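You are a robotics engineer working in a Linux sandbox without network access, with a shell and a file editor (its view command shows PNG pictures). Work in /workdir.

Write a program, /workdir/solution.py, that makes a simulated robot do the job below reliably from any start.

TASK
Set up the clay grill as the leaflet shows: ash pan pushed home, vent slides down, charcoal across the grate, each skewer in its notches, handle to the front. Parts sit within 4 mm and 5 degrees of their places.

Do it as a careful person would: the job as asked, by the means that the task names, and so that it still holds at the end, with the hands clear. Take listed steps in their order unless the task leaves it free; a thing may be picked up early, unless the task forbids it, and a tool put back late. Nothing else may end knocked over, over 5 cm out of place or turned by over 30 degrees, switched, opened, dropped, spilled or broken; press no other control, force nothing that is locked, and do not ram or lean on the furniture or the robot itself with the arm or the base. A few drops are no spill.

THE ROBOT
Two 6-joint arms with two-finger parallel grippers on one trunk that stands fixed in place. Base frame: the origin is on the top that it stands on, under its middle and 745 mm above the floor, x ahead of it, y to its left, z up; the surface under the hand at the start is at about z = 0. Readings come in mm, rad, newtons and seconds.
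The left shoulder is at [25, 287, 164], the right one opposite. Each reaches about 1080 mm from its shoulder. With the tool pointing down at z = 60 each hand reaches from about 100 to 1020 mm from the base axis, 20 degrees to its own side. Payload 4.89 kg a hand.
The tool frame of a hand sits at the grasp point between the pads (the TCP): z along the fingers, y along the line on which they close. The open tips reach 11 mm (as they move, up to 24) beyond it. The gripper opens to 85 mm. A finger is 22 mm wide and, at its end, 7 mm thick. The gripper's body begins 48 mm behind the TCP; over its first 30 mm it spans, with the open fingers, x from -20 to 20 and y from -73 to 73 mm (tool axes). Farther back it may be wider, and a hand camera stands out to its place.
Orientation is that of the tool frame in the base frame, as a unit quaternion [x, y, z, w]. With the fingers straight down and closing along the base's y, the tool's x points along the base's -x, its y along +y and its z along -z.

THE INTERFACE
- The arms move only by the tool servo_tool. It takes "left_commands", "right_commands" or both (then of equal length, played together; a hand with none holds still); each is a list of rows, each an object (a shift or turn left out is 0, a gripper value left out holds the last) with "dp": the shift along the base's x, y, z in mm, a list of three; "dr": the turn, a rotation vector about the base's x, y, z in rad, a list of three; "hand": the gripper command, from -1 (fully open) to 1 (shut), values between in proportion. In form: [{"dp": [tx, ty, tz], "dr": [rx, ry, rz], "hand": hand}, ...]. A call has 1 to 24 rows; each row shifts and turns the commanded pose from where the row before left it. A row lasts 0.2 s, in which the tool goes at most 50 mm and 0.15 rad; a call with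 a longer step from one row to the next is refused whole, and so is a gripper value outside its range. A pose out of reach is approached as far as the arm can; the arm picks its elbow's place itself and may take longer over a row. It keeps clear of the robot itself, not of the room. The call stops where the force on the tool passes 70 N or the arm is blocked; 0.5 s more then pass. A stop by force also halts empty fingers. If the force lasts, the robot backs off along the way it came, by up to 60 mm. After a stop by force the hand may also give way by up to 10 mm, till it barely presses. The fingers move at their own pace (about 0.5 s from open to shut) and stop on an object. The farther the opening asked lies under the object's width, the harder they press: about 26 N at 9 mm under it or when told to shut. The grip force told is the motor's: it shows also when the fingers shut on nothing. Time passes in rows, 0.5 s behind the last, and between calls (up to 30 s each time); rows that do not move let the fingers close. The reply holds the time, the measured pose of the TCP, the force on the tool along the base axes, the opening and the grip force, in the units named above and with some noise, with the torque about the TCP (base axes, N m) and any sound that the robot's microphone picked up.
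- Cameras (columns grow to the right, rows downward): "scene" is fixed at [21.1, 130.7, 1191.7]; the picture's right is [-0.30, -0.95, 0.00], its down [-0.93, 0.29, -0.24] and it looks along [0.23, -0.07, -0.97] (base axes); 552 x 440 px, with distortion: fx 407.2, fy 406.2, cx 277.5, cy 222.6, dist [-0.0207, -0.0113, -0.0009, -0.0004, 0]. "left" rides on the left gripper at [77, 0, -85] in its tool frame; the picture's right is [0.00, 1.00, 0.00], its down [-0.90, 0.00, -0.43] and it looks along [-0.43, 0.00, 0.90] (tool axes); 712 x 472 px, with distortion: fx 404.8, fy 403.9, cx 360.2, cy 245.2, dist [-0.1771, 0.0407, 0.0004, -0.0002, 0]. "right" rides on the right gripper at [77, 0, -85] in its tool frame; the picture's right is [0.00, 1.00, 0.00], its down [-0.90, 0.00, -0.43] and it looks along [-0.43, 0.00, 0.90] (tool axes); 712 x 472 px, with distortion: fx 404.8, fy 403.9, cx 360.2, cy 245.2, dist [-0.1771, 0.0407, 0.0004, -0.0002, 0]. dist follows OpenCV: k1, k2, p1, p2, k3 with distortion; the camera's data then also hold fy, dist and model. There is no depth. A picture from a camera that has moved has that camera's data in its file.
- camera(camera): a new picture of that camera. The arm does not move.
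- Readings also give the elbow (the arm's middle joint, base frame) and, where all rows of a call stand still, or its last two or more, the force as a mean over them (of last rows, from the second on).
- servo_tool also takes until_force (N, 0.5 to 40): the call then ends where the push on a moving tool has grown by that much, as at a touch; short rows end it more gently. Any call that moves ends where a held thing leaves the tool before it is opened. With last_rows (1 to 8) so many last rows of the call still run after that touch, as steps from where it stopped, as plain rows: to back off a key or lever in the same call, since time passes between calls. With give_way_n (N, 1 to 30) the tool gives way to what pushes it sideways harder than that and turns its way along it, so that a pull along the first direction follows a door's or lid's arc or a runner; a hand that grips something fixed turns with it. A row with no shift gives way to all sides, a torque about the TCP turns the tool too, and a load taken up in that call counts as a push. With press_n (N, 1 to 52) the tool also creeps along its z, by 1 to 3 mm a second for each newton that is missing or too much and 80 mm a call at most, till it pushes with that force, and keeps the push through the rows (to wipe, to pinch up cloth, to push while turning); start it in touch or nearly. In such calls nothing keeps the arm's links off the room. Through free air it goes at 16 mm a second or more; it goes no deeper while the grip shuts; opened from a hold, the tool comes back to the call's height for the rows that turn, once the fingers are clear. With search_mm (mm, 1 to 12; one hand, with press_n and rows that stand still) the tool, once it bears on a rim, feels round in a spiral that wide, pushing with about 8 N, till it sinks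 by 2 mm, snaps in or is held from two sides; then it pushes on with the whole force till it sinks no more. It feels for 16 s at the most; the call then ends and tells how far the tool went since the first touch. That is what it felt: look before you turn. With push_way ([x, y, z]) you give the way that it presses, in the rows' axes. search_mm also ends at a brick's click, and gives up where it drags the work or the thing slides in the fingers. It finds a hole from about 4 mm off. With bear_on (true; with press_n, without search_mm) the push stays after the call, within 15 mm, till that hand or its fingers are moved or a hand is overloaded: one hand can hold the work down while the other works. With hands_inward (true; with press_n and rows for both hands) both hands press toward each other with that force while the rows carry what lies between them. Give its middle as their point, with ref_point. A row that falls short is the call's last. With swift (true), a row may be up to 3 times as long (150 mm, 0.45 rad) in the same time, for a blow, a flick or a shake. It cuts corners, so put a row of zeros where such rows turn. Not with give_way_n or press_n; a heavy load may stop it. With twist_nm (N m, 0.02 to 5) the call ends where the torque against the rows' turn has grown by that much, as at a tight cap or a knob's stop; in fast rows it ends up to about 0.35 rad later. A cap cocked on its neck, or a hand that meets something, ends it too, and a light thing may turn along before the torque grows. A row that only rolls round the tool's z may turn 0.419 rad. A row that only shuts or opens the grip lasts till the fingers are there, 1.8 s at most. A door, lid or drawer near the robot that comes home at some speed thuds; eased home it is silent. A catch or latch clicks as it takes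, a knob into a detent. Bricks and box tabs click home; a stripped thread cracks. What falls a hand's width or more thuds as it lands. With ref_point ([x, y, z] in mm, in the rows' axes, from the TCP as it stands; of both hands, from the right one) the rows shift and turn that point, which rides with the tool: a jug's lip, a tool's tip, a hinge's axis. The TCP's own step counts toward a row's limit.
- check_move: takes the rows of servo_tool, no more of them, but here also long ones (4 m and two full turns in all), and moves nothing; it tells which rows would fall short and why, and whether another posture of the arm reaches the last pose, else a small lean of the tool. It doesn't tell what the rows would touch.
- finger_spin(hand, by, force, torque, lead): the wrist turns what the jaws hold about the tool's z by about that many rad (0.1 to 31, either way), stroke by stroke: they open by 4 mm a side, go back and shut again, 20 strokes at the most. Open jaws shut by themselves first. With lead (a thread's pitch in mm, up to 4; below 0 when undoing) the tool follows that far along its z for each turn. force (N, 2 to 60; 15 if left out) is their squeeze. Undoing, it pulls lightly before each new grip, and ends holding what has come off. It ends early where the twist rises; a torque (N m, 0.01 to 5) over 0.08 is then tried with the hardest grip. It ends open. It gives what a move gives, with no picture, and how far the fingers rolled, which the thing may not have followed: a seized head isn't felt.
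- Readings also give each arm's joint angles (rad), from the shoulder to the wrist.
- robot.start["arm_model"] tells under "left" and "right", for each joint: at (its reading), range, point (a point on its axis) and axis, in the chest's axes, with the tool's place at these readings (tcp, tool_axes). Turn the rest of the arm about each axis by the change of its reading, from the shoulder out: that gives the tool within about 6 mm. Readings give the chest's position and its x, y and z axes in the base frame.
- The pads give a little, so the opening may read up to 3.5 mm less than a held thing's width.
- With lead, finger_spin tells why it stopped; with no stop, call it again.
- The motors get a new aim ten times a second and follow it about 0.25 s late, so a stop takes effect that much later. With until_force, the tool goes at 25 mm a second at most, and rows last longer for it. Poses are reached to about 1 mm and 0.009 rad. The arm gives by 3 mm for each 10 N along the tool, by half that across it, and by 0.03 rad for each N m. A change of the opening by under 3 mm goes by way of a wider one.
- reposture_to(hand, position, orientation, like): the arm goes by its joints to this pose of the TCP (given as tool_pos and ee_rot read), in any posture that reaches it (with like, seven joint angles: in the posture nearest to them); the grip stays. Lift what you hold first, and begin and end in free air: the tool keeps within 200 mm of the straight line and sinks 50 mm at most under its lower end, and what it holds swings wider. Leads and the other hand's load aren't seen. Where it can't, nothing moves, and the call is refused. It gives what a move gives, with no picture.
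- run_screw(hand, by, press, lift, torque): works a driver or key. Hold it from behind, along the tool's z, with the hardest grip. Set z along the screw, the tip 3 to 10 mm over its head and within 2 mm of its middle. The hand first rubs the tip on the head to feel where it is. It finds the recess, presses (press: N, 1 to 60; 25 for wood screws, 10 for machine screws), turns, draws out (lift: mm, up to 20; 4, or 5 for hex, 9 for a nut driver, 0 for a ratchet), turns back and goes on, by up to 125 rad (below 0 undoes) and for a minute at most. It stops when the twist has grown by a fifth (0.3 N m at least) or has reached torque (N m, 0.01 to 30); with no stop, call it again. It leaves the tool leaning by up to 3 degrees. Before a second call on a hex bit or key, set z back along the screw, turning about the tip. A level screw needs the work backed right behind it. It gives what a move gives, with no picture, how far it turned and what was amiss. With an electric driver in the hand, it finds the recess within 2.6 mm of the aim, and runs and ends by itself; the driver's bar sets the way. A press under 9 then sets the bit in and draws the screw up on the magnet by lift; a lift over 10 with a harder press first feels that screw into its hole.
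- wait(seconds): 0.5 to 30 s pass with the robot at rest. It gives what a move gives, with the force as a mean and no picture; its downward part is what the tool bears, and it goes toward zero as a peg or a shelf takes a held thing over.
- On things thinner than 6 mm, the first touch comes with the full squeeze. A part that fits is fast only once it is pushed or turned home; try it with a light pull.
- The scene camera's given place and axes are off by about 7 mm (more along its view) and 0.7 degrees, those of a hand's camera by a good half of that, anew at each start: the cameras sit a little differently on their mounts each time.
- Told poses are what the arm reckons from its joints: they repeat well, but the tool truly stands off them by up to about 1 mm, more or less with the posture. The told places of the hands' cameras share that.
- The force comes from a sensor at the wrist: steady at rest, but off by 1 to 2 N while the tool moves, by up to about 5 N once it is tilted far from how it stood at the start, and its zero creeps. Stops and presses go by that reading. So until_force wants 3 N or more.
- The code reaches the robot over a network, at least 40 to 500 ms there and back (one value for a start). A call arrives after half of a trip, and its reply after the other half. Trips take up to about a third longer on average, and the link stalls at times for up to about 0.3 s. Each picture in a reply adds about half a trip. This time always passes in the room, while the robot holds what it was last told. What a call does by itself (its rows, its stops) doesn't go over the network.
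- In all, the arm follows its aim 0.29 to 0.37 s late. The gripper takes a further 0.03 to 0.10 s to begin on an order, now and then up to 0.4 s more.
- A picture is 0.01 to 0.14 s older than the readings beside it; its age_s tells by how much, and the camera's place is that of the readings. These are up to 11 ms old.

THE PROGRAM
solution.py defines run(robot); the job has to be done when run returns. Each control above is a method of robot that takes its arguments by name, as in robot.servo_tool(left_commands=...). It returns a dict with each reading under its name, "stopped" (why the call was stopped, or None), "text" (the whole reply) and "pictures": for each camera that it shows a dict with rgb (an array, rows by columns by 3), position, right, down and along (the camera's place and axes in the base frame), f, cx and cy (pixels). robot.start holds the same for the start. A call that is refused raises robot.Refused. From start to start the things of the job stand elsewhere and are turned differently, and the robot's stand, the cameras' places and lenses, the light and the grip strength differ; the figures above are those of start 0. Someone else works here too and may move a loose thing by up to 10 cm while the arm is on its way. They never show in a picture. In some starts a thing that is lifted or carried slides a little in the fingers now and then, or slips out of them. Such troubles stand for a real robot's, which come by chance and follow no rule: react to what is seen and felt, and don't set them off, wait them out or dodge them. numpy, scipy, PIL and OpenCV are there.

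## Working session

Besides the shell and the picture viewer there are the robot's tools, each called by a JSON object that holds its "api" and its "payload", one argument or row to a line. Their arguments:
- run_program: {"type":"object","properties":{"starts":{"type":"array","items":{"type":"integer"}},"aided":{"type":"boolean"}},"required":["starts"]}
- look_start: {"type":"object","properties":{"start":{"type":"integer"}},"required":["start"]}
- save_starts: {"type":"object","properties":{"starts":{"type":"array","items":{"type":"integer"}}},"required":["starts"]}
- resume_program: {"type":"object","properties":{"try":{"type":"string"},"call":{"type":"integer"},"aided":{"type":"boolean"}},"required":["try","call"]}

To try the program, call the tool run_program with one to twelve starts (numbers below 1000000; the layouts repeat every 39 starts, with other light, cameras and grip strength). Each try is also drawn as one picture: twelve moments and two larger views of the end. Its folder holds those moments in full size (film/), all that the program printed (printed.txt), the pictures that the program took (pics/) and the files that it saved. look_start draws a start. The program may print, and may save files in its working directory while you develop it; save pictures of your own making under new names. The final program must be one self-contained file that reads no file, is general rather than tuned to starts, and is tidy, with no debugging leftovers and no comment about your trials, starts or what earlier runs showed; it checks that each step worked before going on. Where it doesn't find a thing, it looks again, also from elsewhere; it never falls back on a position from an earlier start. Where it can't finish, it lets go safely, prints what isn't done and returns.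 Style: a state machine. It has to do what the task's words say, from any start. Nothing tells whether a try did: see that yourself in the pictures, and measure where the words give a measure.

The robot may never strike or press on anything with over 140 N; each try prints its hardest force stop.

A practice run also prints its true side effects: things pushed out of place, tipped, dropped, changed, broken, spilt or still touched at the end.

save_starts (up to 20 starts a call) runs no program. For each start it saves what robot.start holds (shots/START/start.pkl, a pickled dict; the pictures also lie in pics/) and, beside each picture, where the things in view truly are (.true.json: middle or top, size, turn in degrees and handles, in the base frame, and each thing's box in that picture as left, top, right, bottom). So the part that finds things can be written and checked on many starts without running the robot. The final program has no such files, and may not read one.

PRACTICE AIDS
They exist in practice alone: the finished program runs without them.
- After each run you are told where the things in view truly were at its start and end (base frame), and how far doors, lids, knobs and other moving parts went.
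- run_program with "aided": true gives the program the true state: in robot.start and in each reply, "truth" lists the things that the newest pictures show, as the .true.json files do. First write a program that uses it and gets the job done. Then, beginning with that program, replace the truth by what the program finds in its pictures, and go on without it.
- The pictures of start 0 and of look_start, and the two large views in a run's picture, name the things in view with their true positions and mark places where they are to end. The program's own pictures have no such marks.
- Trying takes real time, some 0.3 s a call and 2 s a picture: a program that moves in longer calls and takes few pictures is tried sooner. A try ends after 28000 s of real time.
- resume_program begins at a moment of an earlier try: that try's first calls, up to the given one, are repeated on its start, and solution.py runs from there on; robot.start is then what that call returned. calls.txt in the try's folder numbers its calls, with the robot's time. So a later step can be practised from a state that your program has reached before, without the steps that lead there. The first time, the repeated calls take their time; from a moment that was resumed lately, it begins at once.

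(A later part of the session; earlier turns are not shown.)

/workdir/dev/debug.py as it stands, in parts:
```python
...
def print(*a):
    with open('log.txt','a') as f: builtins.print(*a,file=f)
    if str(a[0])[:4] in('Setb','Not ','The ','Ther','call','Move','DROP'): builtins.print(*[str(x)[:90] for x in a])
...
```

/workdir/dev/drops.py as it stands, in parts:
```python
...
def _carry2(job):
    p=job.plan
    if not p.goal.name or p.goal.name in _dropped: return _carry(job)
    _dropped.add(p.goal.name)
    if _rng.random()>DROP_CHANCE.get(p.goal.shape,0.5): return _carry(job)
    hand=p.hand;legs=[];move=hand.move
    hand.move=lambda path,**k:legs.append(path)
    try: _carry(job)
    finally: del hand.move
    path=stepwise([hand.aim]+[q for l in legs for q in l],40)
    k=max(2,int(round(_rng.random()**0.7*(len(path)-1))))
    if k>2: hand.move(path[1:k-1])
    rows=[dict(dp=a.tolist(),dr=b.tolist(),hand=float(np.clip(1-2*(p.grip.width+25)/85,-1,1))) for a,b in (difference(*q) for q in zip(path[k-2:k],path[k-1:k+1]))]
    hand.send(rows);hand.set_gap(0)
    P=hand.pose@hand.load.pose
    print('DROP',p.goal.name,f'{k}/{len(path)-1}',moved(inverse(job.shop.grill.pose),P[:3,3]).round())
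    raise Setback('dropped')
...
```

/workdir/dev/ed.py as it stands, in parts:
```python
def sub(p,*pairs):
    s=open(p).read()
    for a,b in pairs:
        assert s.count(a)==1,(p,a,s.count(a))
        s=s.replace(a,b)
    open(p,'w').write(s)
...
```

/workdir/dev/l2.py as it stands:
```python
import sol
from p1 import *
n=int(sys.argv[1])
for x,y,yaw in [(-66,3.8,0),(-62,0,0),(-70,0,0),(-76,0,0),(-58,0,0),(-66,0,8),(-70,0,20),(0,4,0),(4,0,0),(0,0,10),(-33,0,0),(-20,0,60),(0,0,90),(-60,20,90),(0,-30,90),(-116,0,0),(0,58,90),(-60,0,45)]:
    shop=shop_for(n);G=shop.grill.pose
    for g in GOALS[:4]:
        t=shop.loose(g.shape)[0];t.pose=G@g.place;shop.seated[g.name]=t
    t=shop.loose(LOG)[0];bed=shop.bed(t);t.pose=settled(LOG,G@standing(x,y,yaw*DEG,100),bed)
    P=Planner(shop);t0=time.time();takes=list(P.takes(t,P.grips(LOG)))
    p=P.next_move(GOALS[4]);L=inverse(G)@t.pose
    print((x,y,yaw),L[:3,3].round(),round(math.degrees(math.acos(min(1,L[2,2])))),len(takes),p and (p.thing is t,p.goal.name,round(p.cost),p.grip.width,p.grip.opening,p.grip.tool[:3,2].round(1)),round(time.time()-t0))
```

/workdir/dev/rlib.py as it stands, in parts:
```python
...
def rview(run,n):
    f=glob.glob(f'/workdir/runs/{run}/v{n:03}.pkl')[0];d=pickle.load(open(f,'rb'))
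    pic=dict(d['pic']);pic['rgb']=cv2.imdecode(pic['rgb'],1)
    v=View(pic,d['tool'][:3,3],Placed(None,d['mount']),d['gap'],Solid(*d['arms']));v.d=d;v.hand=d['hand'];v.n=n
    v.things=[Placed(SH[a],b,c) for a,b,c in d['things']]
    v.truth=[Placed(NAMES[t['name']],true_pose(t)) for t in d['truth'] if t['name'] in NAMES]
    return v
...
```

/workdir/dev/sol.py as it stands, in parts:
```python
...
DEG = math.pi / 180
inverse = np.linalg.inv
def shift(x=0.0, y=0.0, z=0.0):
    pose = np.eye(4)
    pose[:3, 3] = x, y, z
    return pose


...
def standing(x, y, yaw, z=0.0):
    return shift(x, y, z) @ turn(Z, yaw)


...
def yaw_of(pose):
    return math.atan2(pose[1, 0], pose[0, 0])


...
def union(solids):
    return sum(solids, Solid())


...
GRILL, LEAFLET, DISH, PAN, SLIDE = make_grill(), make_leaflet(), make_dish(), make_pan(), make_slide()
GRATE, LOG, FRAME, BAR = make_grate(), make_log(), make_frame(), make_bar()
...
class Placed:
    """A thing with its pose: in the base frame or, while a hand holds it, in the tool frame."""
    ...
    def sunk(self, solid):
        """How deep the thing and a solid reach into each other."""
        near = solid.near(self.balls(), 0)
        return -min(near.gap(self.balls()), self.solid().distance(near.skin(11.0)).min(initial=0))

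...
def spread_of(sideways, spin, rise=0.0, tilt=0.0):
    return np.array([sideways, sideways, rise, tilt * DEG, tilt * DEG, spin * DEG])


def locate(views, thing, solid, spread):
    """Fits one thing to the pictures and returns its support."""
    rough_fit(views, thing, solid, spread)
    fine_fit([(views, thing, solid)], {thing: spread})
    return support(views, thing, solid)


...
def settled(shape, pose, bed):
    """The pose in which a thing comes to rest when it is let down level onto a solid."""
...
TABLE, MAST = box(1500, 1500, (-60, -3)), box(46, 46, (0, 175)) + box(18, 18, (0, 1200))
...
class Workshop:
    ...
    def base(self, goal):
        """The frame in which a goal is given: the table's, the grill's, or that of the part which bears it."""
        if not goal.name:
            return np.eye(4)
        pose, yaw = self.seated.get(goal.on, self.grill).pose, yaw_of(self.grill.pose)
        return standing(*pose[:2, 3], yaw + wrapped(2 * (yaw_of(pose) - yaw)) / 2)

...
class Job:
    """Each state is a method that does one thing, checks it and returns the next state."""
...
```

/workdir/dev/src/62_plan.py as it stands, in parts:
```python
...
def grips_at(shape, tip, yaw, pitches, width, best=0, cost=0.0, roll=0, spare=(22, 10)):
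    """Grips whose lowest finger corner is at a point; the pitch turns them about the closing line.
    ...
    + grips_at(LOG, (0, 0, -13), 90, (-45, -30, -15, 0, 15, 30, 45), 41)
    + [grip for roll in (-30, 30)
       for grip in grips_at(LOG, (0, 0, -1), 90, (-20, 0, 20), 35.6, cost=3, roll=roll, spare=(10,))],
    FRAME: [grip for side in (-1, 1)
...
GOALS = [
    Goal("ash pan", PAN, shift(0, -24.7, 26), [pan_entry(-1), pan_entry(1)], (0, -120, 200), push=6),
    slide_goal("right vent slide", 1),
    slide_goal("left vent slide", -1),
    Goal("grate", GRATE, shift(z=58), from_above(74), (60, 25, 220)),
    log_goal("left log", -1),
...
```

```bash
cd /workdir/dev; python3 - <<'E'
from ed import *
sub('src/62_plan.py',('''    + [grip for roll in (-30, 30)
''','''    + grips_at(LOG, (0, 0, 1), 90, (0,), 40, cost=15, spare=(14, 8))
    + [grip for roll in (-30, 30)
'''))
E
cd ..; dev/build.sh dev/debug.py; cd dev; export OMP_NUM_THREADS=1 OPENBLAS_NUM_THREADS=1; python3 l2.py 4; cat > misplace.py <<'E'


del GOALS[7:]
del GOALS[0:3]
_off={'left log':shift(0,4.6),'right log':shift(7,0),'middle log':shift(0,-4.6)}
_entry=Job.entry
def _entry2(job):
    g=job.plan.goal;e=_entry(job)
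    if g.name in _off and not job.rejected[g.name]:
        B=job.shop.base(g);return [B@_off[g.name]@inverse(B)@p for p in e]
    return e
Job.entry=_entry2
E
```

```text
(-66, 3.8, 0) [-66.   4.  82.] 0 4 (True, 'left log', 21, 40, 48, array([ 0.,  0., -1.])) 0
(-62, 0, 0) [-62.  -0.  82.] 0 8 (True, 'left log', 19, 40, 54, array([ 0.,  0., -1.])) 0
(-70, 0, 0) [-70.   0.  82.] 0 0 None 1
(-76, 0, 0) [-76.  -0.  82.] 0 0 None 1
(-58, 0, 0) [-58.  -0.  82.] 0 8 (True, 'left log', 20, 40, 54, array([ 0.,  0., -1.])) 0
(-66, 0, 8) [-66.  -0.  82.] 0 4 (True, 'left log', 21, 40, 48, array([ 0.,  0., -1.])) 0
(-70, 0, 20) [-70.   0.  82.] 0 0 None 1
(0, 4, 0) [-0.  4. 82.] 0 8 (True, 'left log', 18, 40, 54, array([ 0.,  0., -1.])) 0
(4, 0, 0) [ 4.  0. 82.] 0 8 (True, 'left log', 19, 40, 54, array([ 0.,  0., -1.])) 0
(0, 0, 10) [-0.  0. 82.] 0 8 (True, 'left log', 18, 40, 54, array([ 0.,  0., -1.])) 0
(-33, 0, 0) [-33.   0.  98.] 31 90 (True, 'left log', 5, 41, 63, array([-0., -0., -1.])) 2
(-20, 0, 60) [-20.  -0.  94.] 17 52 (True, 'left log', 7, 41, 63, array([ 0.,  0., -1.])) 1
(0, 0, 90) [-0.  0. 98.] 0 96 (True, 'left log', 6, 41, 63, array([-0., -0., -1.])) 2
(-60, 20, 90) [-60.  20.  92.] 13 0 None 1
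(0, -30, 90) [ -0. -30. 104.] 29 0 None 1
(-116, 0, 0) [-116.    0.  133.] 0 132 (True, 'left log', 4, 41, 63, array([-0., -0., -1.])) 2
(0, 58, 90) [  0.  58. 133.] 0 136 (True, 'left log', 5, 41, 63, array([ 0.,  0., -1.])) 2
(-60, 0, 45) [-60.   0.  91.] 15 10 (True, 'left log', 20, 40, 54, array([ 0.,  0., -1.])) 0
```

```bash
cd /workdir/dev; python3 - <<'E'
from ed import *
sub('src/62_plan.py',('''    + grips_at(LOG, (0, 0, 1), 90, (0,), 40, cost=15, spare=(14, 8))
''','''    + [grip for z, width in ((1, 40), (11, 28.5))
       for grip in grips_at(LOG, (0, 0, z), 90, (0,), width, cost=15 + z, spare=(14, 7))]
'''))
E
cd ..; dev/build.sh dev/debug.py dev/misplace.py; cd dev; export OMP_NUM_THREADS=1 OPENBLAS_NUM_THREADS=1; python3 l2.py 4 | grep -v "^(-33\|^(-116\|^(0, 58"
```

```text
(-66, 3.8, 0) [-66.   4.  82.] 0 12 (True, 'left log', 22, 40, 47, array([ 0.,  0., -1.])) 0
(-62, 0, 0) [-62.  -0.  82.] 0 16 (True, 'left log', 20, 40, 54, array([ 0.,  0., -1.])) 1
(-70, 0, 0) [-70.   0.  82.] 0 8 (True, 'left log', 30, 28.5, 42.5, array([ 0.,  0., -1.])) 0
(-76, 0, 0) [-76.  -0.  82.] 0 0 None 1
(-58, 0, 0) [-58.  -0.  82.] 0 16 (True, 'left log', 21, 40, 54, array([ 0.,  0., -1.])) 1
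(-66, 0, 8) [-66.  -0.  82.] 0 12 (True, 'left log', 22, 40, 47, array([ 0.,  0., -1.])) 1
(-70, 0, 20) [-70.   0.  82.] 0 8 (True, 'left log', 30, 28.5, 42.5, array([ 0.,  0., -1.])) 0
(0, 4, 0) [-0.  4. 82.] 0 16 (True, 'left log', 19, 40, 54, array([ 0.,  0., -1.])) 1
(4, 0, 0) [ 4.  0. 82.] 0 16 (True, 'left log', 20, 40, 54, array([ 0.,  0., -1.])) 1
(0, 0, 10) [-0.  0. 82.] 0 16 (True, 'left log', 19, 40, 54, array([ 0.,  0., -1.])) 1
(-20, 0, 60) [-20.  -0.  94.] 17 60 (True, 'left log', 7, 41, 63, array([ 0.,  0., -1.])) 1
(0, 0, 90) [-0.  0. 98.] 0 104 (True, 'left log', 6, 41, 63, array([-0., -0., -1.])) 2
(-60, 20, 90) [-60.  20.  92.] 13 0 None 1
(0, -30, 90) [ -0. -30. 104.] 29 8 (True, 'left log', 28, 28.5, 42.5, array([ 0.,  0., -1.])) 1
(-60, 0, 45) [-60.   0.  91.] 15 16 (True, 'left log', 21, 40, 54, array([ 0.,  0., -1.])) 1
```

{"api": "run_program", "payload": {
  "starts": [43],
  "aided": true
}}

```text
start 43: the program ran to its end; ended at 2295 s after 1247 calls; force stops 0; side effects: none; picture: runs/034_start43/film.png
truly, at the start (base frame, mm): clay grill middle [460.0, 30.0, 58.0], turned -87.0 degrees; ash pan middle [275.0, 77.0, 15.0], turned -80.0 degrees; fire grate middle [213.0, 316.0, 11.0], turned -118.0 degrees; charcoal log middle [122.0, -106.0, 18.0], turned 65.0 degrees; charcoal log middle [297.0, -88.0, 18.0], turned -84.0 degrees; charcoal log middle [207.0, -254.0, 18.0], turned 72.0 degrees; vent slide middle [317.0, -193.0, 22.0], turned -95.0 degrees; vent slide middle [470.0, -188.0, 22.0], turned 113.0 degrees; rim frame middle [458.0, 378.0, 13.0], turned -90.0 degrees; notched bar middle [557.0, 330.0, 8.0], turned -90.0 degrees; notched bar middle [606.0, -159.0, 8.0], turned -68.0 degrees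; dumpling skewer middle [413.0, -349.0, 18.0], turned -72.0 degrees; leek skewer middle [429.0, -398.0, 16.0], turned -72.0 degrees; meatball skewer middle [397.0, -299.0, 18.0], turned -72.0 degrees; square dish middle [415.0, -348.0, 6.0], turned -72.0 degrees; leaflet middle [683.0, 242.0, 133.0], turned -92.0 degrees
truly, at the end (base frame, mm): clay grill middle [460.0, 30.0, 58.0], turned -87.0 degrees; ash pan middle [275.0, 77.0, 15.0], turned -80.0 degrees; fire grate middle [460.0, 29.0, 69.0], turned -87.0 degrees; charcoal log middle [319.0, 225.0, 18.0], turned 60.0 degrees; charcoal log middle [465.0, 83.0, 82.0], turned -87.0 degrees; charcoal log middle [457.0, 117.0, 96.0], turned 94.0 degrees; vent slide middle [317.0, -193.0, 22.0], turned -95.0 degrees; vent slide middle [470.0, -188.0, 22.0], turned 113.0 degrees; rim frame middle [458.0, 378.0, 13.0], turned -90.0 degrees; notched bar middle [557.0, 330.0, 8.0], turned -90.0 degrees; notched bar middle [606.0, -159.0, 8.0], turned -68.0 degrees; dumpling skewer middle [413.0, -349.0, 18.0], turned -72.0 degrees; leek skewer middle [429.0, -398.0, 16.0], turned -72.0 degrees; meatball skewer middle [397.0, -299.0, 18.0], turned -72.0 degrees
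Setback: the left log lies 4 mm and 0 degrees off its place
Setback: the fingers read 33.3 mm on the log
Setback: the fingers read 33.7 mm on the log
Setback: the fingers read 34.0 mm on the log
Setback: the fingers read 33.7 mm on the log
Setback: the fingers read 34.3 mm on the log
Setback: the fingers read 33.3 mm on the log
Setback: the fingers read 33.7 mm on the log
Setback: the fingers read 34.3 mm on the log
Setback: the fingers read 32.3 mm on the log
Setback: the fingers read 34.3 mm on the log
Setback: the fingers read 33.7 mm on the log
Setback: the fingers read 33.7 mm on the log
Setback: the fingers read 21.1 mm on the log
Setback: the log stays 36 mm short of its place
Setback: the log stays 37 mm short of its place
Setback: the log stays 35 mm short of its place
Setback: the log stays 36 mm short of its place
Setback: the log stays 36 mm short of its place
Setback: the log stays 37 mm short of its place
Setback: the log stays 36 mm short of its place
Setback: the log stays 36 mm short of its place
Setback: the log stays 35 mm short of its place
Setback: the log stays 35 mm short of its place
Setback: the log stays 35 mm short of its place
Setback: the log stays 37 mm short of its place
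Setback: the log stays 35 mm short of its place
Setback: the log stays 36 mm short of its place
Setback: the log stays 35 mm short of its place
Setback: the log stays 36 mm short of its place
Not done: left log, right log, middle log
calls 1247 pics 299 time 2294.6 cpu 186.452731495
```

```bash
cd /workdir; grep -n "" runs/034_start43/log.txt | sed -n '12,50p' | cut -c1-200; grep -n "21.1 mm" runs/034_start43/log.txt
```

```text
12:    fit v[18, 19] grate s=0.98 last=[0.98, 305.89] d=[-0.8 -0.3 -0.4] r=[ 0.2 -0.  -0. ] vs truth [-0.2  0.2 -0.4] yaw -0.1 tilt 0.2/0
13:    VERIFY grate [ 0.3 -0.8  0.5] [ 0.   0.2 -0. ]
14:[56 t=122] PLAN log at [296.8 -88.2  17.8] -> left log left lean 0 x [ 0.  1. -0.] open 63 cost 4.1 cpu 3.6
15:    fit v[20] log s=0.97 last=[0.97, 74.01] d=[ 0.3 -0.1 -0.7] r=[ 0.   0.  -0.2] vs truth [ 0.1 -0.2 -0.9] yaw 0.3 tilt 0.0/0
16:    fit v[20, 21] log s=0.99 last=[0.98, 79.6] d=[ 0.4 -0.1 -0.6] r=[0. 0. 0.] vs truth [ 0.5 -0.3 -1.5] yaw 0.4 tilt 0.0/0
17:    gap 40.8 39.6
18:    fit v[22] log held s=0.83 last=[0.83, 58.73] d=[ 0.2  0.  -0.1] r=[0.  0.4 0.1] vs truth [ 0.3  0.1 -1.2] yaw -0.0 tilt 3.5/4
19:    fit v[22] grill s=0.98 last=[0.98, 120.56] d=[-0.3  0.3 -0.7] r=[0. 0. 0.] vs truth [ 0.3 -0.1  3.9] yaw -0.0 tilt 0.0/0
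20:    seated off [0.5 4.8 1.9] [ 0.1  3.5 -0. ] squeeze 39.6 tries 0
21:    fit v[23, 24] grill s=1.00 last=[0.99, 214.39] d=[ 0.  -0.2 -0.4] r=[ 0.   0.  -0.1] vs truth [ 0.4 -0.2  4.2] yaw -0.1 tilt 0.0/0
22:    fit v[23, 24] log s=0.96 last=[0.95, 52.9] d=[ 4.   0.9 -0.5] r=[ 0.2  0.2 -0.1] vs truth [-0.  -0.4 -0.7] yaw -0.2 tilt 0.2/0
23:    fit v[23, 24, 25, 26] grill s=1.00 last=[0.99, 227.67] d=[ 0.1 -0.1 -0.5] r=[0. 0. 0.] vs truth [ 0.5 -0.3  4.1] yaw -0.1 tilt 0.0/0
24:    fit v[23, 24, 25, 26] log s=0.96 last=[0.9, 57.37] d=[ 4.   1.  -0.7] r=[-0.1 -0.1 -0.1] vs truth [ 0.1 -0.4 -0.9] yaw -0.2 tilt 0.1/0
25:Setback: the left log lies 4 mm and 0 degrees off its place
26:    fit v[27] grill s=0.99 last=[0.99, 308.22] d=[ 0.  -0.2 -0.1] r=[0. 0. 0.] vs truth [ 0.5 -0.5  4.5] yaw -0.0 tilt 0.0/0
27:[86 t=167] sight_grill up to v27 [] []
28:[86 t=167] PLAN log at [461.1  96.6  81.1] -> left log right lean 0 x [-0. -1. -0.] open 47 cost 22.1 cpu 0.3
29:    fit v[28] log s=0.92 last=[0.92, 36.88] d=[ 0.2 -0.1  0.4] r=[ 0.  -0.   0.1] vs truth [ 0.3 -0.6 -0.5] yaw -0.1 tilt 0.1/0
30:    fit v[28, 29] log s=0.93 last=[0.89, 38.39] d=[0.4 0.  0.6] r=[-0.  0. -0.] vs truth [ 0.6 -0.5  0.1] yaw -0.1 tilt 0.1/0
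31:Setback: the fingers read 33.3 mm on the log
32:    fit v[30] grill s=1.00 last=[1.0, 317.52] d=[ 0.3 -0.2  0.9] r=[0.  0.  0.1] vs truth [ 0.8 -0.7  5.5] yaw 0.0 tilt 0.0/0
33:[102 t=197] sight_grill up to v30 [] ['log']
34:    fit v[31, 32, 33, 34] grill s=0.99 last=[1.0, 285.16] d=[-0.   0.1  0.7] r=[ 0.  0. -0.] vs truth [ 0.8 -0.6  5.2] yaw 0.0 tilt 0.0/0
35:    fit v[31, 32, 33, 34] ash pan s=0.91 last=[0.89, 92.04] d=[-0.3 -0.6  0.3] r=[0.  0.  0.2] vs truth [0.2 0.2 0.3] yaw -0.0 tilt 0.0/0
36:    fit v[31, 32, 33, 34] notched bar s=0.88 last=[0.74, 118.56] d=[0.4 0.3 0.3] r=[0.  0.  0.1] vs truth [0.4 0.5 0.3] yaw 0.1 tilt 0.0/0
37:    fit v[31, 32, 33, 34] log s=0.85 last=[0.84, 58.09] d=[-0. -0.  0.] r=[0. 0. 0.] vs truth [-0.2  0.2  0. ] yaw 0.1 tilt 0.2/0
38:    fit v[31, 32, 33, 34] grate s=0.97 last=[0.97, 284.86] d=[0.5 0.  0.7] r=[-0.3  0.2 -0. ] vs truth [0.6 0.1 0.3] yaw -0.0 tilt 0.2/0
39:[110 t=205] inspect up to v34 ['log vs truth [-0.2  0.2  0. ] yaw 0.1 tilt 0.2/0'] []
40:   found [('log', 462, 97, -87)] cpu 5.4
41:[110 t=205] PLAN log at [461.8  97.2  82. ] -> left log right lean 0 x [ 0.  1. -0.] open 47 cost 22.7 cpu 0.3
42:    fit v[35] log s=0.89 last=[0.89, 37.8] d=[ 0.5 -0.2  0. ] r=[-0.  -0.  -0.1] vs truth [0.2 0.1 0.1] yaw -0.0 tilt 0.2/0
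43:    fit v[35, 36] log s=0.89 last=[0.84, 37.42] d=[-0.   0.2 -0.2] r=[ 0.  0. -0.] vs truth [ 0.2  0.2 -0.1] yaw -0.0 tilt 0.2/0
44:Setback: the fingers read 33.7 mm on the log
45:    fit v[37] grill s=0.99 last=[0.99, 317.95] d=[-0.2 -0.1  1. ] r=[0. 0. 0.] vs truth [ 0.6 -0.7  5.6] yaw 0.0 tilt 0.0/0
46:[124 t=230] sight_grill up to v37 [] ['log']
47:    fit v[38, 39, 40, 41] grill s=1.00 last=[1.0, 297.89] d=[0.3 0.1 0.8] r=[ 0.  0. -0.] vs truth [ 0.8 -0.6  5.4] yaw 0.0 tilt 0.0/0
48:    fit v[38, 39, 40, 41] ash pan s=0.94 last=[0.93, 94.21] d=[ 0.3 -0.   0.2] r=[ 0.  0. -0.] vs truth [0.5 0.2 0.4] yaw -0.0 tilt 0.0/0
49:    fit v[38, 39, 40, 41] notched bar s=0.88 last=[0.74, 118.03] d=[-0.1 -0.4  0.6] r=[ 0.  0. -0.] vs truth [0.3 0.1 0.9] yaw 0.0 tilt 0.0/0
50:    fit v[38, 39, 40, 41] log s=0.86 last=[0.91, 57.6] d=[-0.  0. -0.] r=[-0. -0. -0.] vs truth [ 1.  -0.5  0.3] yaw -0.1 tilt 0.7/0
188:Setback: the fingers read 21.1 mm on the log
```

```bash
cd /workdir; grep -n "" runs/034_start43/log.txt | sed -n '180,290p' | grep -v "fit v.*\(ash pan\|notched\|vent\|grill s\|rim frame\|grate s\)" | cut -c1-180 | head -70
```

```text
181:    fit v[108, 109, 110, 111] log s=0.89 last=[0.93, 51.78] d=[0.  0.  0.1] r=[-0.  0. -0.] vs truth [ 0.6  0.  -0.5] yaw -0.0 tilt 0.3/0
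183:[370 t=665] inspect up to v111 ['log vs truth [ 0.6  0.  -0.5] yaw -0.0 tilt 0.3/0'] []
184:   found [('log', 465, 97, -87)] cpu 4.1
185:[370 t=665] PLAN log at [464.6  97.   81.5] -> left log right lean 0 x [-0. -1. -0.] open 42.5 cost 28.8 cpu 0.5
186:    fit v[112] log s=0.81 last=[0.81, 29.15] d=[1.1 0.2 0.2] r=[-0.   0.   0.1] vs truth [ 1.7  0.2 -0.3] yaw 0.0 tilt 0.3/0
187:    fit v[112, 113] log s=0.87 last=[0.84, 30.99] d=[-0.  -0.   0.5] r=[-0.   0.   0.1] vs truth [1.7 0.2 0.2] yaw 0.1 tilt 0.3/0
188:Setback: the fingers read 21.1 mm on the log
189:   MOVED sight_grill charcoal log [464.0, 84.0, 82.0] -87.0 tilt 0
191:[387 t=704] sight_grill up to v114 [] ['log']
196:[395 t=713] inspect up to v118 [] ['log']
197:   found [] cpu 6.0
198:[399 t=729] sweep up to v119 [] ['log']
199:[401 t=733] sweep up to v120 [] ['log']
200:[403 t=738] sweep up to v121 [] ['log']
201:[405 t=741] sweep up to v122 [] ['log']
202:[408 t=748] sweep up to v123 [] ['log']
203:[410 t=751] sweep up to v124 [] ['log']
204:[412 t=756] sweep up to v125 [] ['log']
205:[414 t=759] sweep up to v126 [] ['log']
206:[417 t=766] sweep up to v127 [] ['log']
207:[419 t=769] sweep up to v128 [] ['log']
208:[421 t=772] sweep up to v129 [] ['log']
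209:[423 t=777] sweep up to v130 [] ['log']
210:[425 t=780] sweep up to v131 [] ['log']
211:[427 t=783] sweep up to v132 [] ['log']
212:[430 t=791] sweep up to v133 [] ['log']
213:[432 t=794] sweep up to v134 [] ['log']
214:[434 t=797] sweep up to v135 [] ['log']
215:[436 t=802] sweep up to v136 [] ['log']
216:[438 t=804] sweep up to v137 [] ['log']
217:[440 t=807] sweep up to v138 [] ['log']
218:[443 t=816] sweep up to v139 [] ['log']
219:[445 t=819] sweep up to v140 [] ['log']
220:[447 t=821] sweep up to v141 [] ['log']
221:[449 t=825] sweep up to v142 [] ['log']
222:[451 t=828] sweep up to v143 [] ['log']
223:[453 t=831] sweep up to v144 [] ['log']
224:[457 t=838] sweep up to v145 [] ['log']
225:[461 t=844] sweep up to v146 [] ['log']
226:[463 t=846] sweep up to v147 [] ['log']
227:[466 t=856] sweep up to v148 [] ['log']
228:[468 t=858] sweep up to v149 [] ['log']
229:[470 t=861] sweep up to v150 [] ['log']
230:[472 t=865] sweep up to v151 [] ['log']
231:[474 t=868] sweep up to v152 [] ['log']
232:[476 t=870] sweep up to v153 [] ['log']
233:[478 t=874] sweep up to v154 [] ['log']
234:[480 t=877] sweep up to v155 [] ['log']
235:[482 t=880] sweep up to v156 [] ['log']
236:[482 t=880] PLAN log at [ 121.8 -105.4   17.8] -> left log left lean 0 x [-0. -1. -0.] open 63 cost 4.2 cpu 2.2
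237:    fit v[157] log s=0.97 last=[0.97, 78.15] d=[-0.  -0.4 -0.8] r=[ 0.   0.  -0.1] vs truth [-0.2  0.2 -1. ] yaw 0.4 tilt 0.0/0
238:    fit v[157, 158] log s=0.99 last=[0.98, 83.59] d=[-0.3 -0.1 -0.7] r=[ 0.  0. -0.] vs truth [-0.5  0.1 -1.7] yaw 0.4 tilt 0.0/0
239:    gap 40.8 39.5
240:    fit v[159] log held s=0.94 last=[0.94, 61.3] d=[-0.8  0.  -0.1] r=[-0.   0.5 -0. ] vs truth [-1.  -0.4 -0.4] yaw 0.2 tilt 3.3/3
242:      stop: stopped in row 12 (left hand): touch [-0.5 -0.9  2.1] at [ 2.1  1.1 35.7] [0.4 3.2 0.2] []
243:    not seated, try 1
244:    fit v[160] log held s=0.89 last=[0.89, 60.33] d=[-0. -0. -0.] r=[ 0.   0.1 -0. ] vs truth [-0.4 -0.4 -0.9] yaw 0.1 tilt 3.6/4
246:      stop: stopped in row 12 (left hand): touch [-0.7 -0.9  1.6] at [ 0.6 -0.2 35.8] [-0.   3.5  0.2] []
247:    not seated, try 2
248:    fit v[161] log held s=0.89 last=[0.89, 60.43] d=[-0. -0.  0.] r=[-0.   0.1 -0. ] vs truth [-1.2 -0.2 -0.3] yaw 0.1 tilt 3.5/4
250:      stop: stopped in row 12 (left hand): touch [-0.9 -0.3  1.7] at [ 2.4  0.1 35.8] [ 0.   3.5 -0.4] []
251:    not seated, try 3
252:    fit v[162] log held s=0.90 last=[0.9, 60.42] d=[-0. -0. -0.] r=[-0.1  0.2  0. ] vs truth [-1.  -0.4 -0.6] yaw 0.1 tilt 3.3/4
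254:      stop: stopped in row 12 (left hand): touch [-0.9  0.5  1.3] at [-0.3 -0.1 35.9] [0.3 3.9 0.2] []
255:    not seated, try 4
256:    fit v[163] log held s=0.89 last=[0.89, 61.04] d=[ 0. -0. -0.] r=[ 0. -0. -0.] vs truth [-1.   0.5 -0.9] yaw 0.1 tilt 3.4/4
258:      stop: stopped in row 12 (left hand): touch [-1.6 -0.2  1.2] at [ 1.   1.2 36.2] [-0.1  3.4  0.2] []
259:    not seated, try 5
260:    fit v[164] log held s=0.91 last=[0.91, 59.69] d=[ 0.1  0.1 -0.3] r=[0.1 0.4 0.1] vs truth [-0.4  0.3 -0.8] yaw 0.0 tilt 3.4/4
262:      stop: stopped in row 12 (left hand): touch [-0.8 -0.2  0.2] at [ 1.3 -1.2 36.1] [0.2 3.5 0.1] []
```

```bash
cd /workdir/dev; cat rlib.py; cat cases.py | head -40; cat n3.py | head -50; export OMP_NUM_THREADS=1 OPENBLAS_NUM_THREADS=1; python3 rlib.py 034_start43 n 115 116 117 118
```

```text
from vlib import *
SH={s.name:s for s in NAMES.values()}
def rview(run,n):
    f=glob.glob(f'/workdir/runs/{run}/v{n:03}.pkl')[0];d=pickle.load(open(f,'rb'))
    pic=dict(d['pic']);pic['rgb']=cv2.imdecode(pic['rgb'],1)
    v=View(pic,d['tool'][:3,3],Placed(None,d['mount']),d['gap'],Solid(*d['arms']));v.d=d;v.hand=d['hand'];v.n=n
    v.things=[Placed(SH[a],b,c) for a,b,c in d['things']]
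    v.truth=[Placed(NAMES[t['name']],true_pose(t)) for t in d['truth'] if t['name'] in NAMES]
    return v
def montage(ims,cols,out='/workdir/dev/a.png'):
    while len(ims)%cols: ims.append(np.zeros_like(ims[0]))
    cv2.imwrite(out,np.vstack([np.hstack(ims[i:i+cols]) for i in range(0,len(ims),cols)]))
if __name__=='__main__':
    run=sys.argv[1];mode=sys.argv[2];ns=list(map(int,sys.argv[3:]));ims=[]
    for n in ns:
        v=rview(run,n);im=overlay(v,[t for t in {'t':v.truth,'b':v.things,'n':[]}[mode] if t.shape is not LEAFLET],1.0 if len(ns)<7 else 0.7)
        cv2.putText(im,f"{n} {v.d['state']} {v.hand}",(5,20),0,0.6,(0,255,255),2);ims.append(im)
    montage(ims,1 if len(ns)==1 else 2 if len(ns)<7 else 3)
def survey_views(run,upto=14):
    V=[rview(run,n) for n in range(1,upto+1)];M={}
    for n in range(upto+1,60):
        d=pickle.load(open(f'/workdir/runs/{run}/v{n:03}.pkl','rb'));M.setdefault(d['hand'],Placed(None,d['mount']))
        if len(M)==2: break
    for v in V: v.mount=M.get(v.hand,v.mount)
    return V
"""collects test cases: (kind, run, view numbers, shape name, true pose, held, others)"""
from rlib import *
import re
def near_truth(v,t,P):
    T=[x for x in v.truth if x.shape is t.shape]
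    return T and min(np.linalg.norm(x.pose[:2,3]-P[:2,3]) for x in T)<2.5
C=[]
for run in sys.argv[1:]:
    log=open(f'../runs/{run}/log.txt').read()
    for m in re.finditer(r'fit v\[([\d, ]+)\] ([a-z ]+?)( held)? s=([\d.]+) .*? d=\[(.*?)\] r=\[(.*?)\] vs truth \[(.*?)\] yaw (\S+) tilt ([\d.]+)/(\d+)',log):
        ns=list(map(int,m[1].split(',')));name=m[2];held=bool(m[3]);e=np.array(m[7].split(),float);d=np.array(m[5].split(),float);r=np.array(m[6].split(),float)
        if np.abs(e[:2 if name=='grill' else 3]).max()>2.2 or int(m[10])>2 or name=='leaflet' or float(m[4])<0.3: continue
        v=rview(run,ns[-1]);st=v.d['state']
        if st not in('align','verify','approach') or st=='approach' and len(ns)>1: continue
        T=[t for t in v.things if t.shape.name==name and t.held==held]
        if not T: continue
        if st=='verify': t=T[-1]
        elif held or name in('grill','rim frame'): t=T[0]
        else: t=min(T,key=lambda t:np.linalg.norm(moved(inverse(v.tool),t.pose[:3,3])[:2]))
        P=turn(r*DEG,1)@t.pose;P[:3,3]=t.pose[:3,3]+d
        kind='held' if held else 'crown' if name=='grill' or name=='rim frame' and 'rim frame' in v.d['seated'] else 'seated' if st=='verify' else 'loose'
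        solid=union(x.solid() if not x.held else x.solid().at(v.tool) for x in v.things if x is not t and x.shape is not DISH)
        C.append(dict(kind=kind,run=run,ns=ns,name=name,pose=P,held=held,solid=(solid.poses,solid.halves)))
for c in [c for c in C if c['kind']=='seated']:
    v=rview(c['run'],c['ns'][-1]);k=len(v.d['seated'])+1
    if k>=len(GOALS): continue
    g=GOALS[k];solid=union(x.solid() for x in v.things if x.shape is not DISH)
    C.append(dict(kind='absent',run=c['run'],ns=c['ns'],name=g.shape.name,pose=v.things[0].pose@g.place,held=False,solid=(solid.poses,solid.halves)))
pickle.dump(C,open('cases.pkl','wb'));print(Counter((c['kind']) for c in C))
import pickle,sys
R=pickle.load(open(f'n2_{sys.argv[1]}.pkl','rb'))
for r in R:
    if r[4][0]<float(sys.argv[2]) or r[6] and r[6][0]>float(sys.argv[3]): print(r[0],r[1],r[2],r[3],'true %.2f %.0f'%r[4],'moved %.1f'%r[5],r[6] and 'false %.2f %.0f'%r[6])
```

View /workdir/dev/a.png

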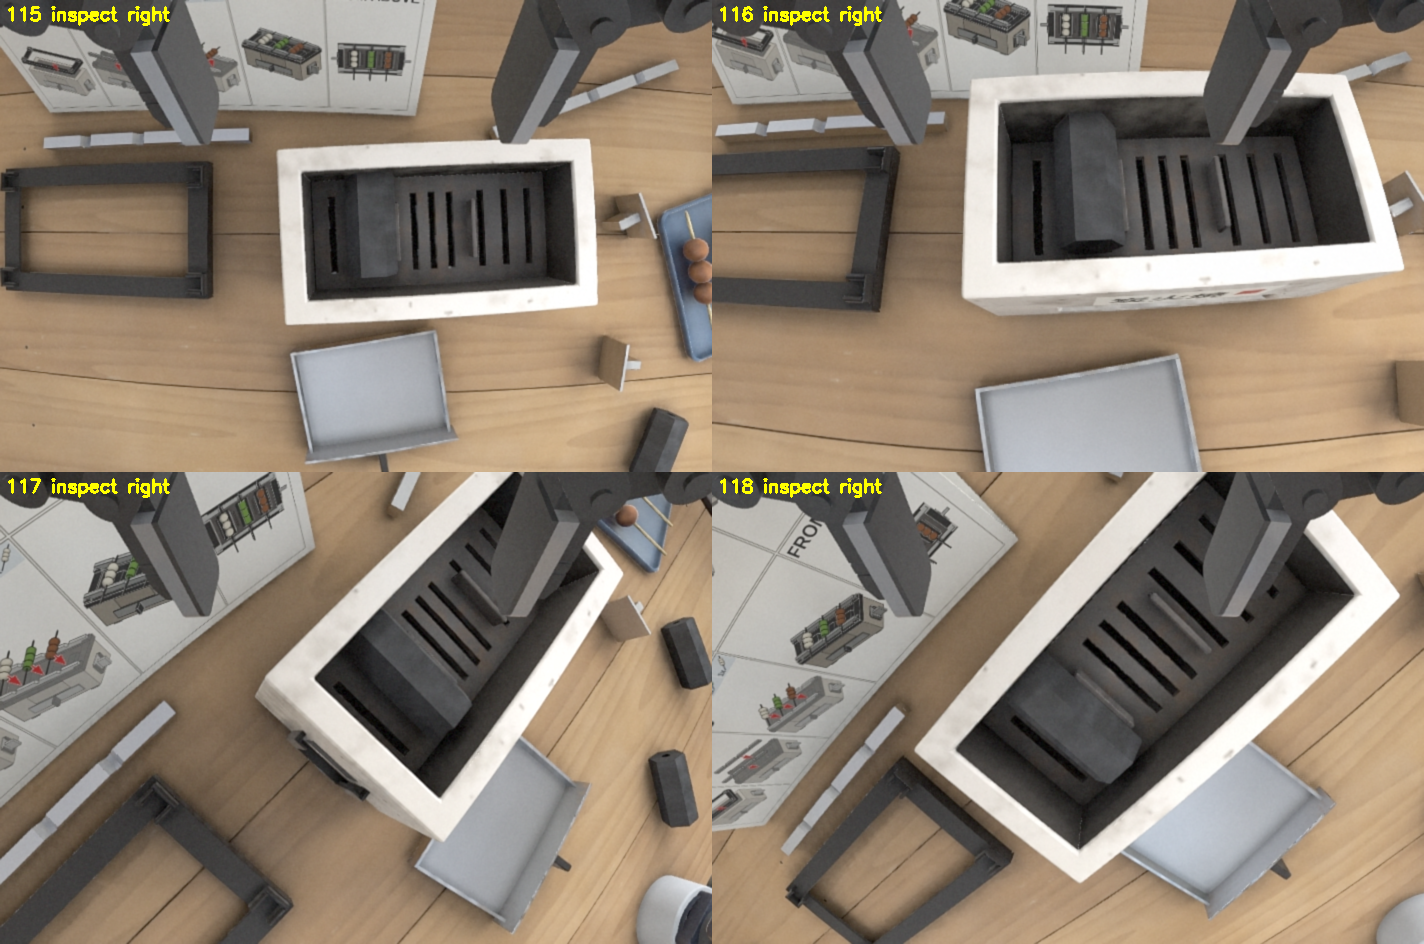

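```bash
cd /workdir/dev; cat > h1.py <<'E'
from rlib import *
run=sys.argv[1];V=[rview(run,int(n)) for n in sys.argv[2:]]
v=V[-1];things=v.things;G=things[0].pose
solid=union(x.solid() for x in things if x.shape is not DISH);bed=union(x.solid() for x in things if x.shape is not LEAFLET)
T=[t for t in v.truth if t.shape is LOG];print([(inverse(G)@t.pose)[:3,3].round() for t in T])
R=[];t0=time.time()
for x in range(-84,85,12):
  for yaw in (0,):
    t=Placed(LOG,settled(LOG,G@standing(x,0,yaw*DEG,100),bed));s0=(inverse(G)@t.pose)[:3,3].round()
    f=locate(V,t,solid,spread_of(4,5,2.5,2.5));L=inverse(G)@t.pose
    print(x,s0,L[:3,3].round(1),round(yaw_of(L)/DEG),np.round(f,2),round(t.sunk(bed+TABLE),1))
print(time.time()-t0)
E
export OMP_NUM_THREADS=1 OPENBLAS_NUM_THREADS=1; python3 h1.py 034_start43 115 116 117 118
```

```text
[array([ 117., -346.,   19.]), array([-54.,   6.,  83.]), array([ 269., -269.,   19.])]
-84 [-84.   0.  83.] [-85.5   6.9  88.9] 0 [  0.35 165.21] -0.0
-72 [-72.   0.  83.] [-69.2   7.1  83.3] 0 [  0.28 170.63] -0.0
-60 [-60.   0.  83.] [-54.3   7.   82.4] 0 [  0.76 181.97] 0.6
-48 [-48.   0.  87.] [-52.5   7.2  85.2] 0 [  0.6  167.65] -0.0
-36 [-36.   0.  96.] [-47.2  -2.5 102.8] 2 [  0.36 205.49] -0.0
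-24 [-24.   0.  94.] [-12.8   0.9  90.7] 1 [  0.46 209.22] 0.4
-12 [-12.   0.  83.] [-11.8   5.3  78.2] 0 [  0.38 161.16] 4.5
0 [ 0.  0. 82.] [-6.8  7.  81.4] 0 [  0.54 212.57] 1.3
12 [12.  0. 82.] [19.7  5.4 79.6] 0 [  0.57 181.03] 5.2
24 [24.  0. 92.] [25.4  4.9 92.7] -1 [  0.37 187.7 ] 4.9
36 [36.  0. 96.] [32.1  5.2 90.2] 1 [  0.51 195.64] 8.1
48 [48.  0. 86.] [54.   5.3 86.4] 0 [  0.61 125.68] -0.0
60 [60.  0. 82.] [56.2  5.2 81.5] 0 [  0.61 118.77] 1.7
72 [72.  0. 82.] [77.   6.4 81.9] 1 [  0.49 102.81] 2.5
84 [84.  0. 82.] [77.9  6.7 79.9] 0 [ 0.47 87.37] 3.0
1.2192511558532715
```

```bash
cd /workdir/dev; python3 - <<'E'
from ed import *
sub('src/62_plan.py',('''    + [grip for z, width in ((1, 40), (11, 28.5))
       for grip in grips_at(LOG, (0, 0, z), 90, (0,), width, cost=15 + z, spare=(14, 7))]
''','''    + grips_at(LOG, (0, 0, -3.5), 90, (0,), 41, cost=12, spare=(22, 6))
'''))
sub('drops.py',("_rng.random()**0.7*","_rng.random()**1.1*"))
E
cd ..; dev/build.sh dev/debug.py dev/drops.py; cd dev; export OMP_NUM_THREADS=1 OPENBLAS_NUM_THREADS=1; python3 l2.py 4 | head -10
```

```text
(-66, 3.8, 0) [-66.   4.  82.] 0 0 None 1
(-62, 0, 0) [-62.  -0.  82.] 0 0 None 1
(-70, 0, 0) [-70.   0.  82.] 0 0 None 1
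(-76, 0, 0) [-76.  -0.  82.] 0 0 None 1
(-58, 0, 0) [-58.  -0.  82.] 0 0 None 1
(-66, 0, 8) [-66.  -0.  82.] 0 0 None 1
(-70, 0, 20) [-70.   0.  82.] 0 0 None 1
(0, 4, 0) [-0.  4. 82.] 0 4 (True, 'left log', 17, 41, 63, array([ 0.,  0., -1.])) 0
(4, 0, 0) [ 4.  0. 82.] 0 0 None 1
(0, 0, 10) [-0.  0. 82.] 0 4 (True, 'left log', 17, 41, 63, array([ 0.,  0., -1.])) 0
```

{"api": "run_program", "payload": {
  "starts": [39,58,44,46],
  "aided": true
}}

```text
start 39: the program ran to its end; ended at 635 s after 308 calls; force stops 0; side effects: none; picture: runs/035_start39/film.png
truly, at the start (base frame, mm): clay grill middle [445.0, -33.0, 58.0], turned 81.0 degrees; ash pan middle [262.0, -55.0, 15.0], turned -90.0 degrees; fire grate middle [204.0, 316.0, 11.0], turned -94.0 degrees; charcoal log middle [112.0, 114.0, 18.0], turned -3.0 degrees; charcoal log middle [104.0, -136.0, 18.0], turned -131.0 degrees; charcoal log middle [195.0, -212.0, 18.0], turned -174.0 degrees; vent slide middle [335.0, -239.0, 22.0], turned -97.0 degrees; vent slide middle [434.0, -221.0, 22.0], turned 110.0 degrees; rim frame middle [372.0, 269.0, 13.0], turned 92.0 degrees; notched bar middle [518.0, 331.0, 8.0], turned -91.0 degrees; notched bar middle [615.0, -309.0, 8.0], turned -108.0 degrees; dumpling skewer middle [318.0, -376.0, 18.0], turned -86.0 degrees; leek skewer middle [341.0, -484.0, 12.0], turned -119.0 degrees; meatball skewer middle [315.0, -324.0, 18.0], turned -86.0 degrees; leaflet middle [649.0, 230.0, 133.0], turned -90.0 degrees; square dish middle [319.0, -376.0, 6.0], turned -86.0 degrees
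truly, at the end (base frame, mm): clay grill middle [445.0, -33.0, 58.0], turned 81.0 degrees; ash pan middle [470.0, -37.0, 41.0], turned 81.0 degrees; fire grate middle [444.0, -32.0, 69.0], turned 81.0 degrees; charcoal log middle [453.0, 33.0, 82.0], turned 82.0 degrees; charcoal log middle [435.0, -99.0, 82.0], turned -98.0 degrees; charcoal log middle [445.0, -32.0, 82.0], turned -99.0 degrees; vent slide middle [423.0, -172.0, 52.0], turned -99.0 degrees; vent slide middle [465.0, 107.0, 52.0], turned 81.0 degrees; rim frame middle [445.0, -33.0, 116.0], turned 81.0 degrees; notched bar middle [518.0, 331.0, 8.0], turned -91.0 degrees; notched bar middle [581.0, -132.0, 6.0], turned -114.0 degrees; dumpling skewer middle [318.0, -376.0, 18.0], turned -86.0 degrees; leek skewer middle [341.0, -484.0, 12.0], turned -119.0 degrees; meatball skewer middle [315.0, -324.0, 18.0], turned -86.0 degrees; pine panel middle [401.0, 700.0, 78.0], turned -90.0 degrees; pine panel middle [357.0, 700.0, 78.0], turned -90.0 degrees
DROP grate 50/73 [293.  51. 183.]
Setback: dropped
DROP back bar 17/21 [-48. -36. 148.]
Setback: dropped
There is no way to bring the back bar to its place.
Not done: back bar, front bar, dumpling skewer, leek skewer, meatball skewer
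calls 308 pics 72 time 634.7 cpu 66.940532118

start 58: the program ran to its end; ended at 999 s after 462 calls; force stops 0; side effects: none; picture: runs/035_start58/film.png
truly, at the start (base frame, mm): clay grill middle [479.0, 33.0, 58.0], turned 71.0 degrees; ash pan middle [261.0, 6.0, 15.0], turned -93.0 degrees; fire grate middle [209.0, 259.0, 11.0], turned -118.0 degrees; charcoal log middle [222.0, -183.0, 18.0], turned -61.0 degrees; charcoal log middle [243.0, -424.0, 18.0], turned -21.0 degrees; charcoal log middle [65.0, -232.0, 18.0], turned -38.0 degrees; vent slide middle [383.0, -155.0, 22.0], turned -89.0 degrees; vent slide middle [514.0, -160.0, 22.0], turned 108.0 degrees; rim frame middle [422.0, 343.0, 13.0], turned -95.0 degrees; notched bar middle [565.0, 369.0, 8.0], turned -97.0 degrees; notched bar middle [664.0, -206.0, 8.0], turned -110.0 degrees; dumpling skewer middle [425.0, -315.0, 18.0], turned -90.0 degrees; leek skewer middle [529.0, -468.0, 11.0], turned 85.0 degrees; meatball skewer middle [425.0, -263.0, 18.0], turned -90.0 degrees; leaflet middle [699.0, 280.0, 133.0], turned -90.0 degrees; square dish middle [427.0, -315.0, 6.0], turned -90.0 degrees
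truly, at the end (base frame, mm): clay grill middle [479.0, 33.0, 58.0], turned 71.0 degrees; ash pan middle [503.0, 24.0, 41.0], turned 71.0 degrees; fire grate middle [478.0, 32.0, 69.0], turned -109.0 degrees; charcoal log middle [455.0, -31.0, 82.0], turned -109.0 degrees; charcoal log middle [478.0, 33.0, 82.0], turned 72.0 degrees; charcoal log middle [500.0, 96.0, 82.0], turned -109.0 degrees; vent slide middle [524.0, 166.0, 52.0], turned 71.0 degrees; vent slide middle [433.0, -100.0, 52.0], turned -109.0 degrees; rim frame middle [479.0, 34.0, 116.0], turned -109.0 degrees; notched bar middle [427.0, 52.0, 127.0], turned -109.0 degrees; notched bar middle [531.0, 16.0, 127.0], turned -109.0 degrees; dumpling skewer middle [473.0, -34.0, 130.0], turned 70.0 degrees; leek skewer middle [491.0, 29.0, 130.0], turned 71.0 degrees; meatball skewer middle [515.0, 91.0, 130.0], turned 71.0 degrees
DROP ash pan 32/37 [  -3. -154.  124.]
Setback: dropped
DROP front bar 8/17 [-144. -239.  149.]
Setback: dropped
DROP leek skewer 12/31 [-374. -196.  187.]
Setback: dropped
The grill is set up.
calls 462 pics 107 time 998.3 cpu 82.781588169

start 44: the program ran to its end; ended at 906 s after 497 calls; force stops 0; side effects: none; picture: runs/035_start44/film.png
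truly, at the start (base frame, mm): clay grill middle [477.0, 42.0, 58.0], turned -90.0 degrees; ash pan middle [303.0, 18.0, 15.0], turned -176.0 degrees; fire grate middle [283.0, 392.0, 11.0], turned 102.0 degrees; charcoal log middle [283.0, -177.0, 18.0], turned 39.0 degrees; charcoal log middle [195.0, -290.0, 18.0], turned 112.0 degrees; charcoal log middle [277.0, -405.0, 18.0], turned 79.0 degrees; vent slide middle [387.0, -151.0, 22.0], turned -122.0 degrees; vent slide middle [550.0, -133.0, 22.0], turned 179.0 degrees; rim frame middle [444.0, 331.0, 13.0], turned -91.0 degrees; notched bar middle [557.0, 330.0, 8.0], turned -90.0 degrees; notched bar middle [610.0, -131.0, 8.0], turned -91.0 degrees; dumpling skewer middle [443.0, -330.0, 18.0], turned -85.0 degrees; leek skewer middle [447.0, -382.0, 16.0], turned -85.0 degrees; meatball skewer middle [438.0, -278.0, 18.0], turned -85.0 degrees; square dish middle [444.0, -330.0, 6.0], turned -85.0 degrees; leaflet middle [684.0, 258.0, 133.0], turned -93.0 degrees
truly, at the end (base frame, mm): clay grill middle [477.0, 42.0, 58.0], turned -90.0 degrees; ash pan middle [452.0, 41.0, 41.0], turned -90.0 degrees; fire grate middle [477.0, 42.0, 69.0], turned 90.0 degrees; charcoal log middle [476.0, 110.0, 82.0], turned 88.0 degrees; charcoal log middle [477.0, 40.0, 82.0], turned 91.0 degrees; charcoal log middle [477.0, -25.0, 82.0], turned 91.0 degrees; vent slide middle [477.0, -99.0, 52.0], turned -90.0 degrees; vent slide middle [477.0, 183.0, 52.0], turned 90.0 degrees; rim frame middle [478.0, 41.0, 116.0], turned -90.0 degrees; notched bar middle [423.0, 41.0, 127.0], turned -90.0 degrees; notched bar middle [533.0, 42.0, 127.0], turned -90.0 degrees; dumpling skewer middle [461.0, 108.0, 130.0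], turned -90.0 degrees; leek skewer middle [459.0, 41.0, 130.0], turned -90.0 degrees; meatball skewer middle [461.0, -24.0, 130.0], turned -90.0 degrees
DROP ash pan 21/25 [  -3. -153.  105.]
Setback: dropped
DROP front bar 10/22 [-235.   72.  172.]
Setback: dropped
DROP leek skewer 11/28 [363.  13. 185.]
Setback: dropped
The grill is set up.
calls 497 pics 111 time 905.6 cpu 82.605667232

start 46: the program ran to its end; ended at 910 s after 473 calls; force stops 0; side effects: none; picture: runs/035_start46/film.png
truly, at the start (base frame, mm): clay grill middle [448.0, 25.0, 58.0], turned -90.0 degrees; ash pan middle [260.0, 48.0, 15.0], turned -62.0 degrees; fire grate middle [209.0, 284.0, 11.0], turned 99.0 degrees; charcoal log middle [192.0, -144.0, 18.0], turned -97.0 degrees; charcoal log middle [301.0, -161.0, 18.0], turned 97.0 degrees; charcoal log middle [203.0, -273.0, 18.0], turned 53.0 degrees; vent slide middle [385.0, -174.0, 22.0], turned 164.0 degrees; vent slide middle [517.0, -159.0, 22.0], turned 82.0 degrees; rim frame middle [418.0, 367.0, 13.0], turned -75.0 degrees; notched bar middle [554.0, 353.0, 8.0], turned -89.0 degrees; notched bar middle [677.0, -218.0, 8.0], turned -50.0 degrees; dumpling skewer middle [426.0, -315.0, 18.0], turned -90.0 degrees; leek skewer middle [426.0, -367.0, 16.0], turned -90.0 degrees; meatball skewer middle [426.0, -263.0, 18.0], turned -90.0 degrees; square dish middle [427.0, -315.0, 6.0], turned -90.0 degrees; leaflet middle [691.0, 314.0, 133.0], turned -92.0 degrees
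truly, at the end (base frame, mm): clay grill middle [448.0, 25.0, 58.0], turned -90.0 degrees; ash pan middle [422.0, 24.0, 41.0], turned -90.0 degrees; fire grate middle [449.0, 25.0, 69.0], turned 90.0 degrees; charcoal log middle [448.0, -41.0, 82.0], turned -90.0 degrees; charcoal log middle [449.0, 92.0, 82.0], turned 91.0 degrees; charcoal log middle [449.0, 23.0, 82.0], turned 90.0 degrees; vent slide middle [447.0, -116.0, 52.0], turned -90.0 degrees; vent slide middle [448.0, 166.0, 52.0], turned 90.0 degrees; rim frame middle [448.0, 24.0, 116.0], turned -90.0 degrees; notched bar middle [503.0, 24.0, 127.0], turned -90.0 degrees; notched bar middle [394.0, 24.0, 127.0], turned -90.0 degrees; dumpling skewer middle [432.0, 91.0, 130.0], turned -90.0 degrees; leek skewer middle [430.0, 24.0, 130.0], turned -90.0 degrees; meatball skewer middle [431.0, -43.0, 130.0], turned -90.0 degrees
DROP ash pan 11/13 [  -4. -155.   29.]
Setback: dropped
Setback: the log is not where it was seen
Setback: the right hand stopped on its way: stopped in row 9 (right hand): the held thing left the 
DROP leek skewer 10/27 [353.  13. 186.]
Setback: dropped
The grill is set up.
calls 473 pics 107 time 910.2 cpu 81.299312288
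```

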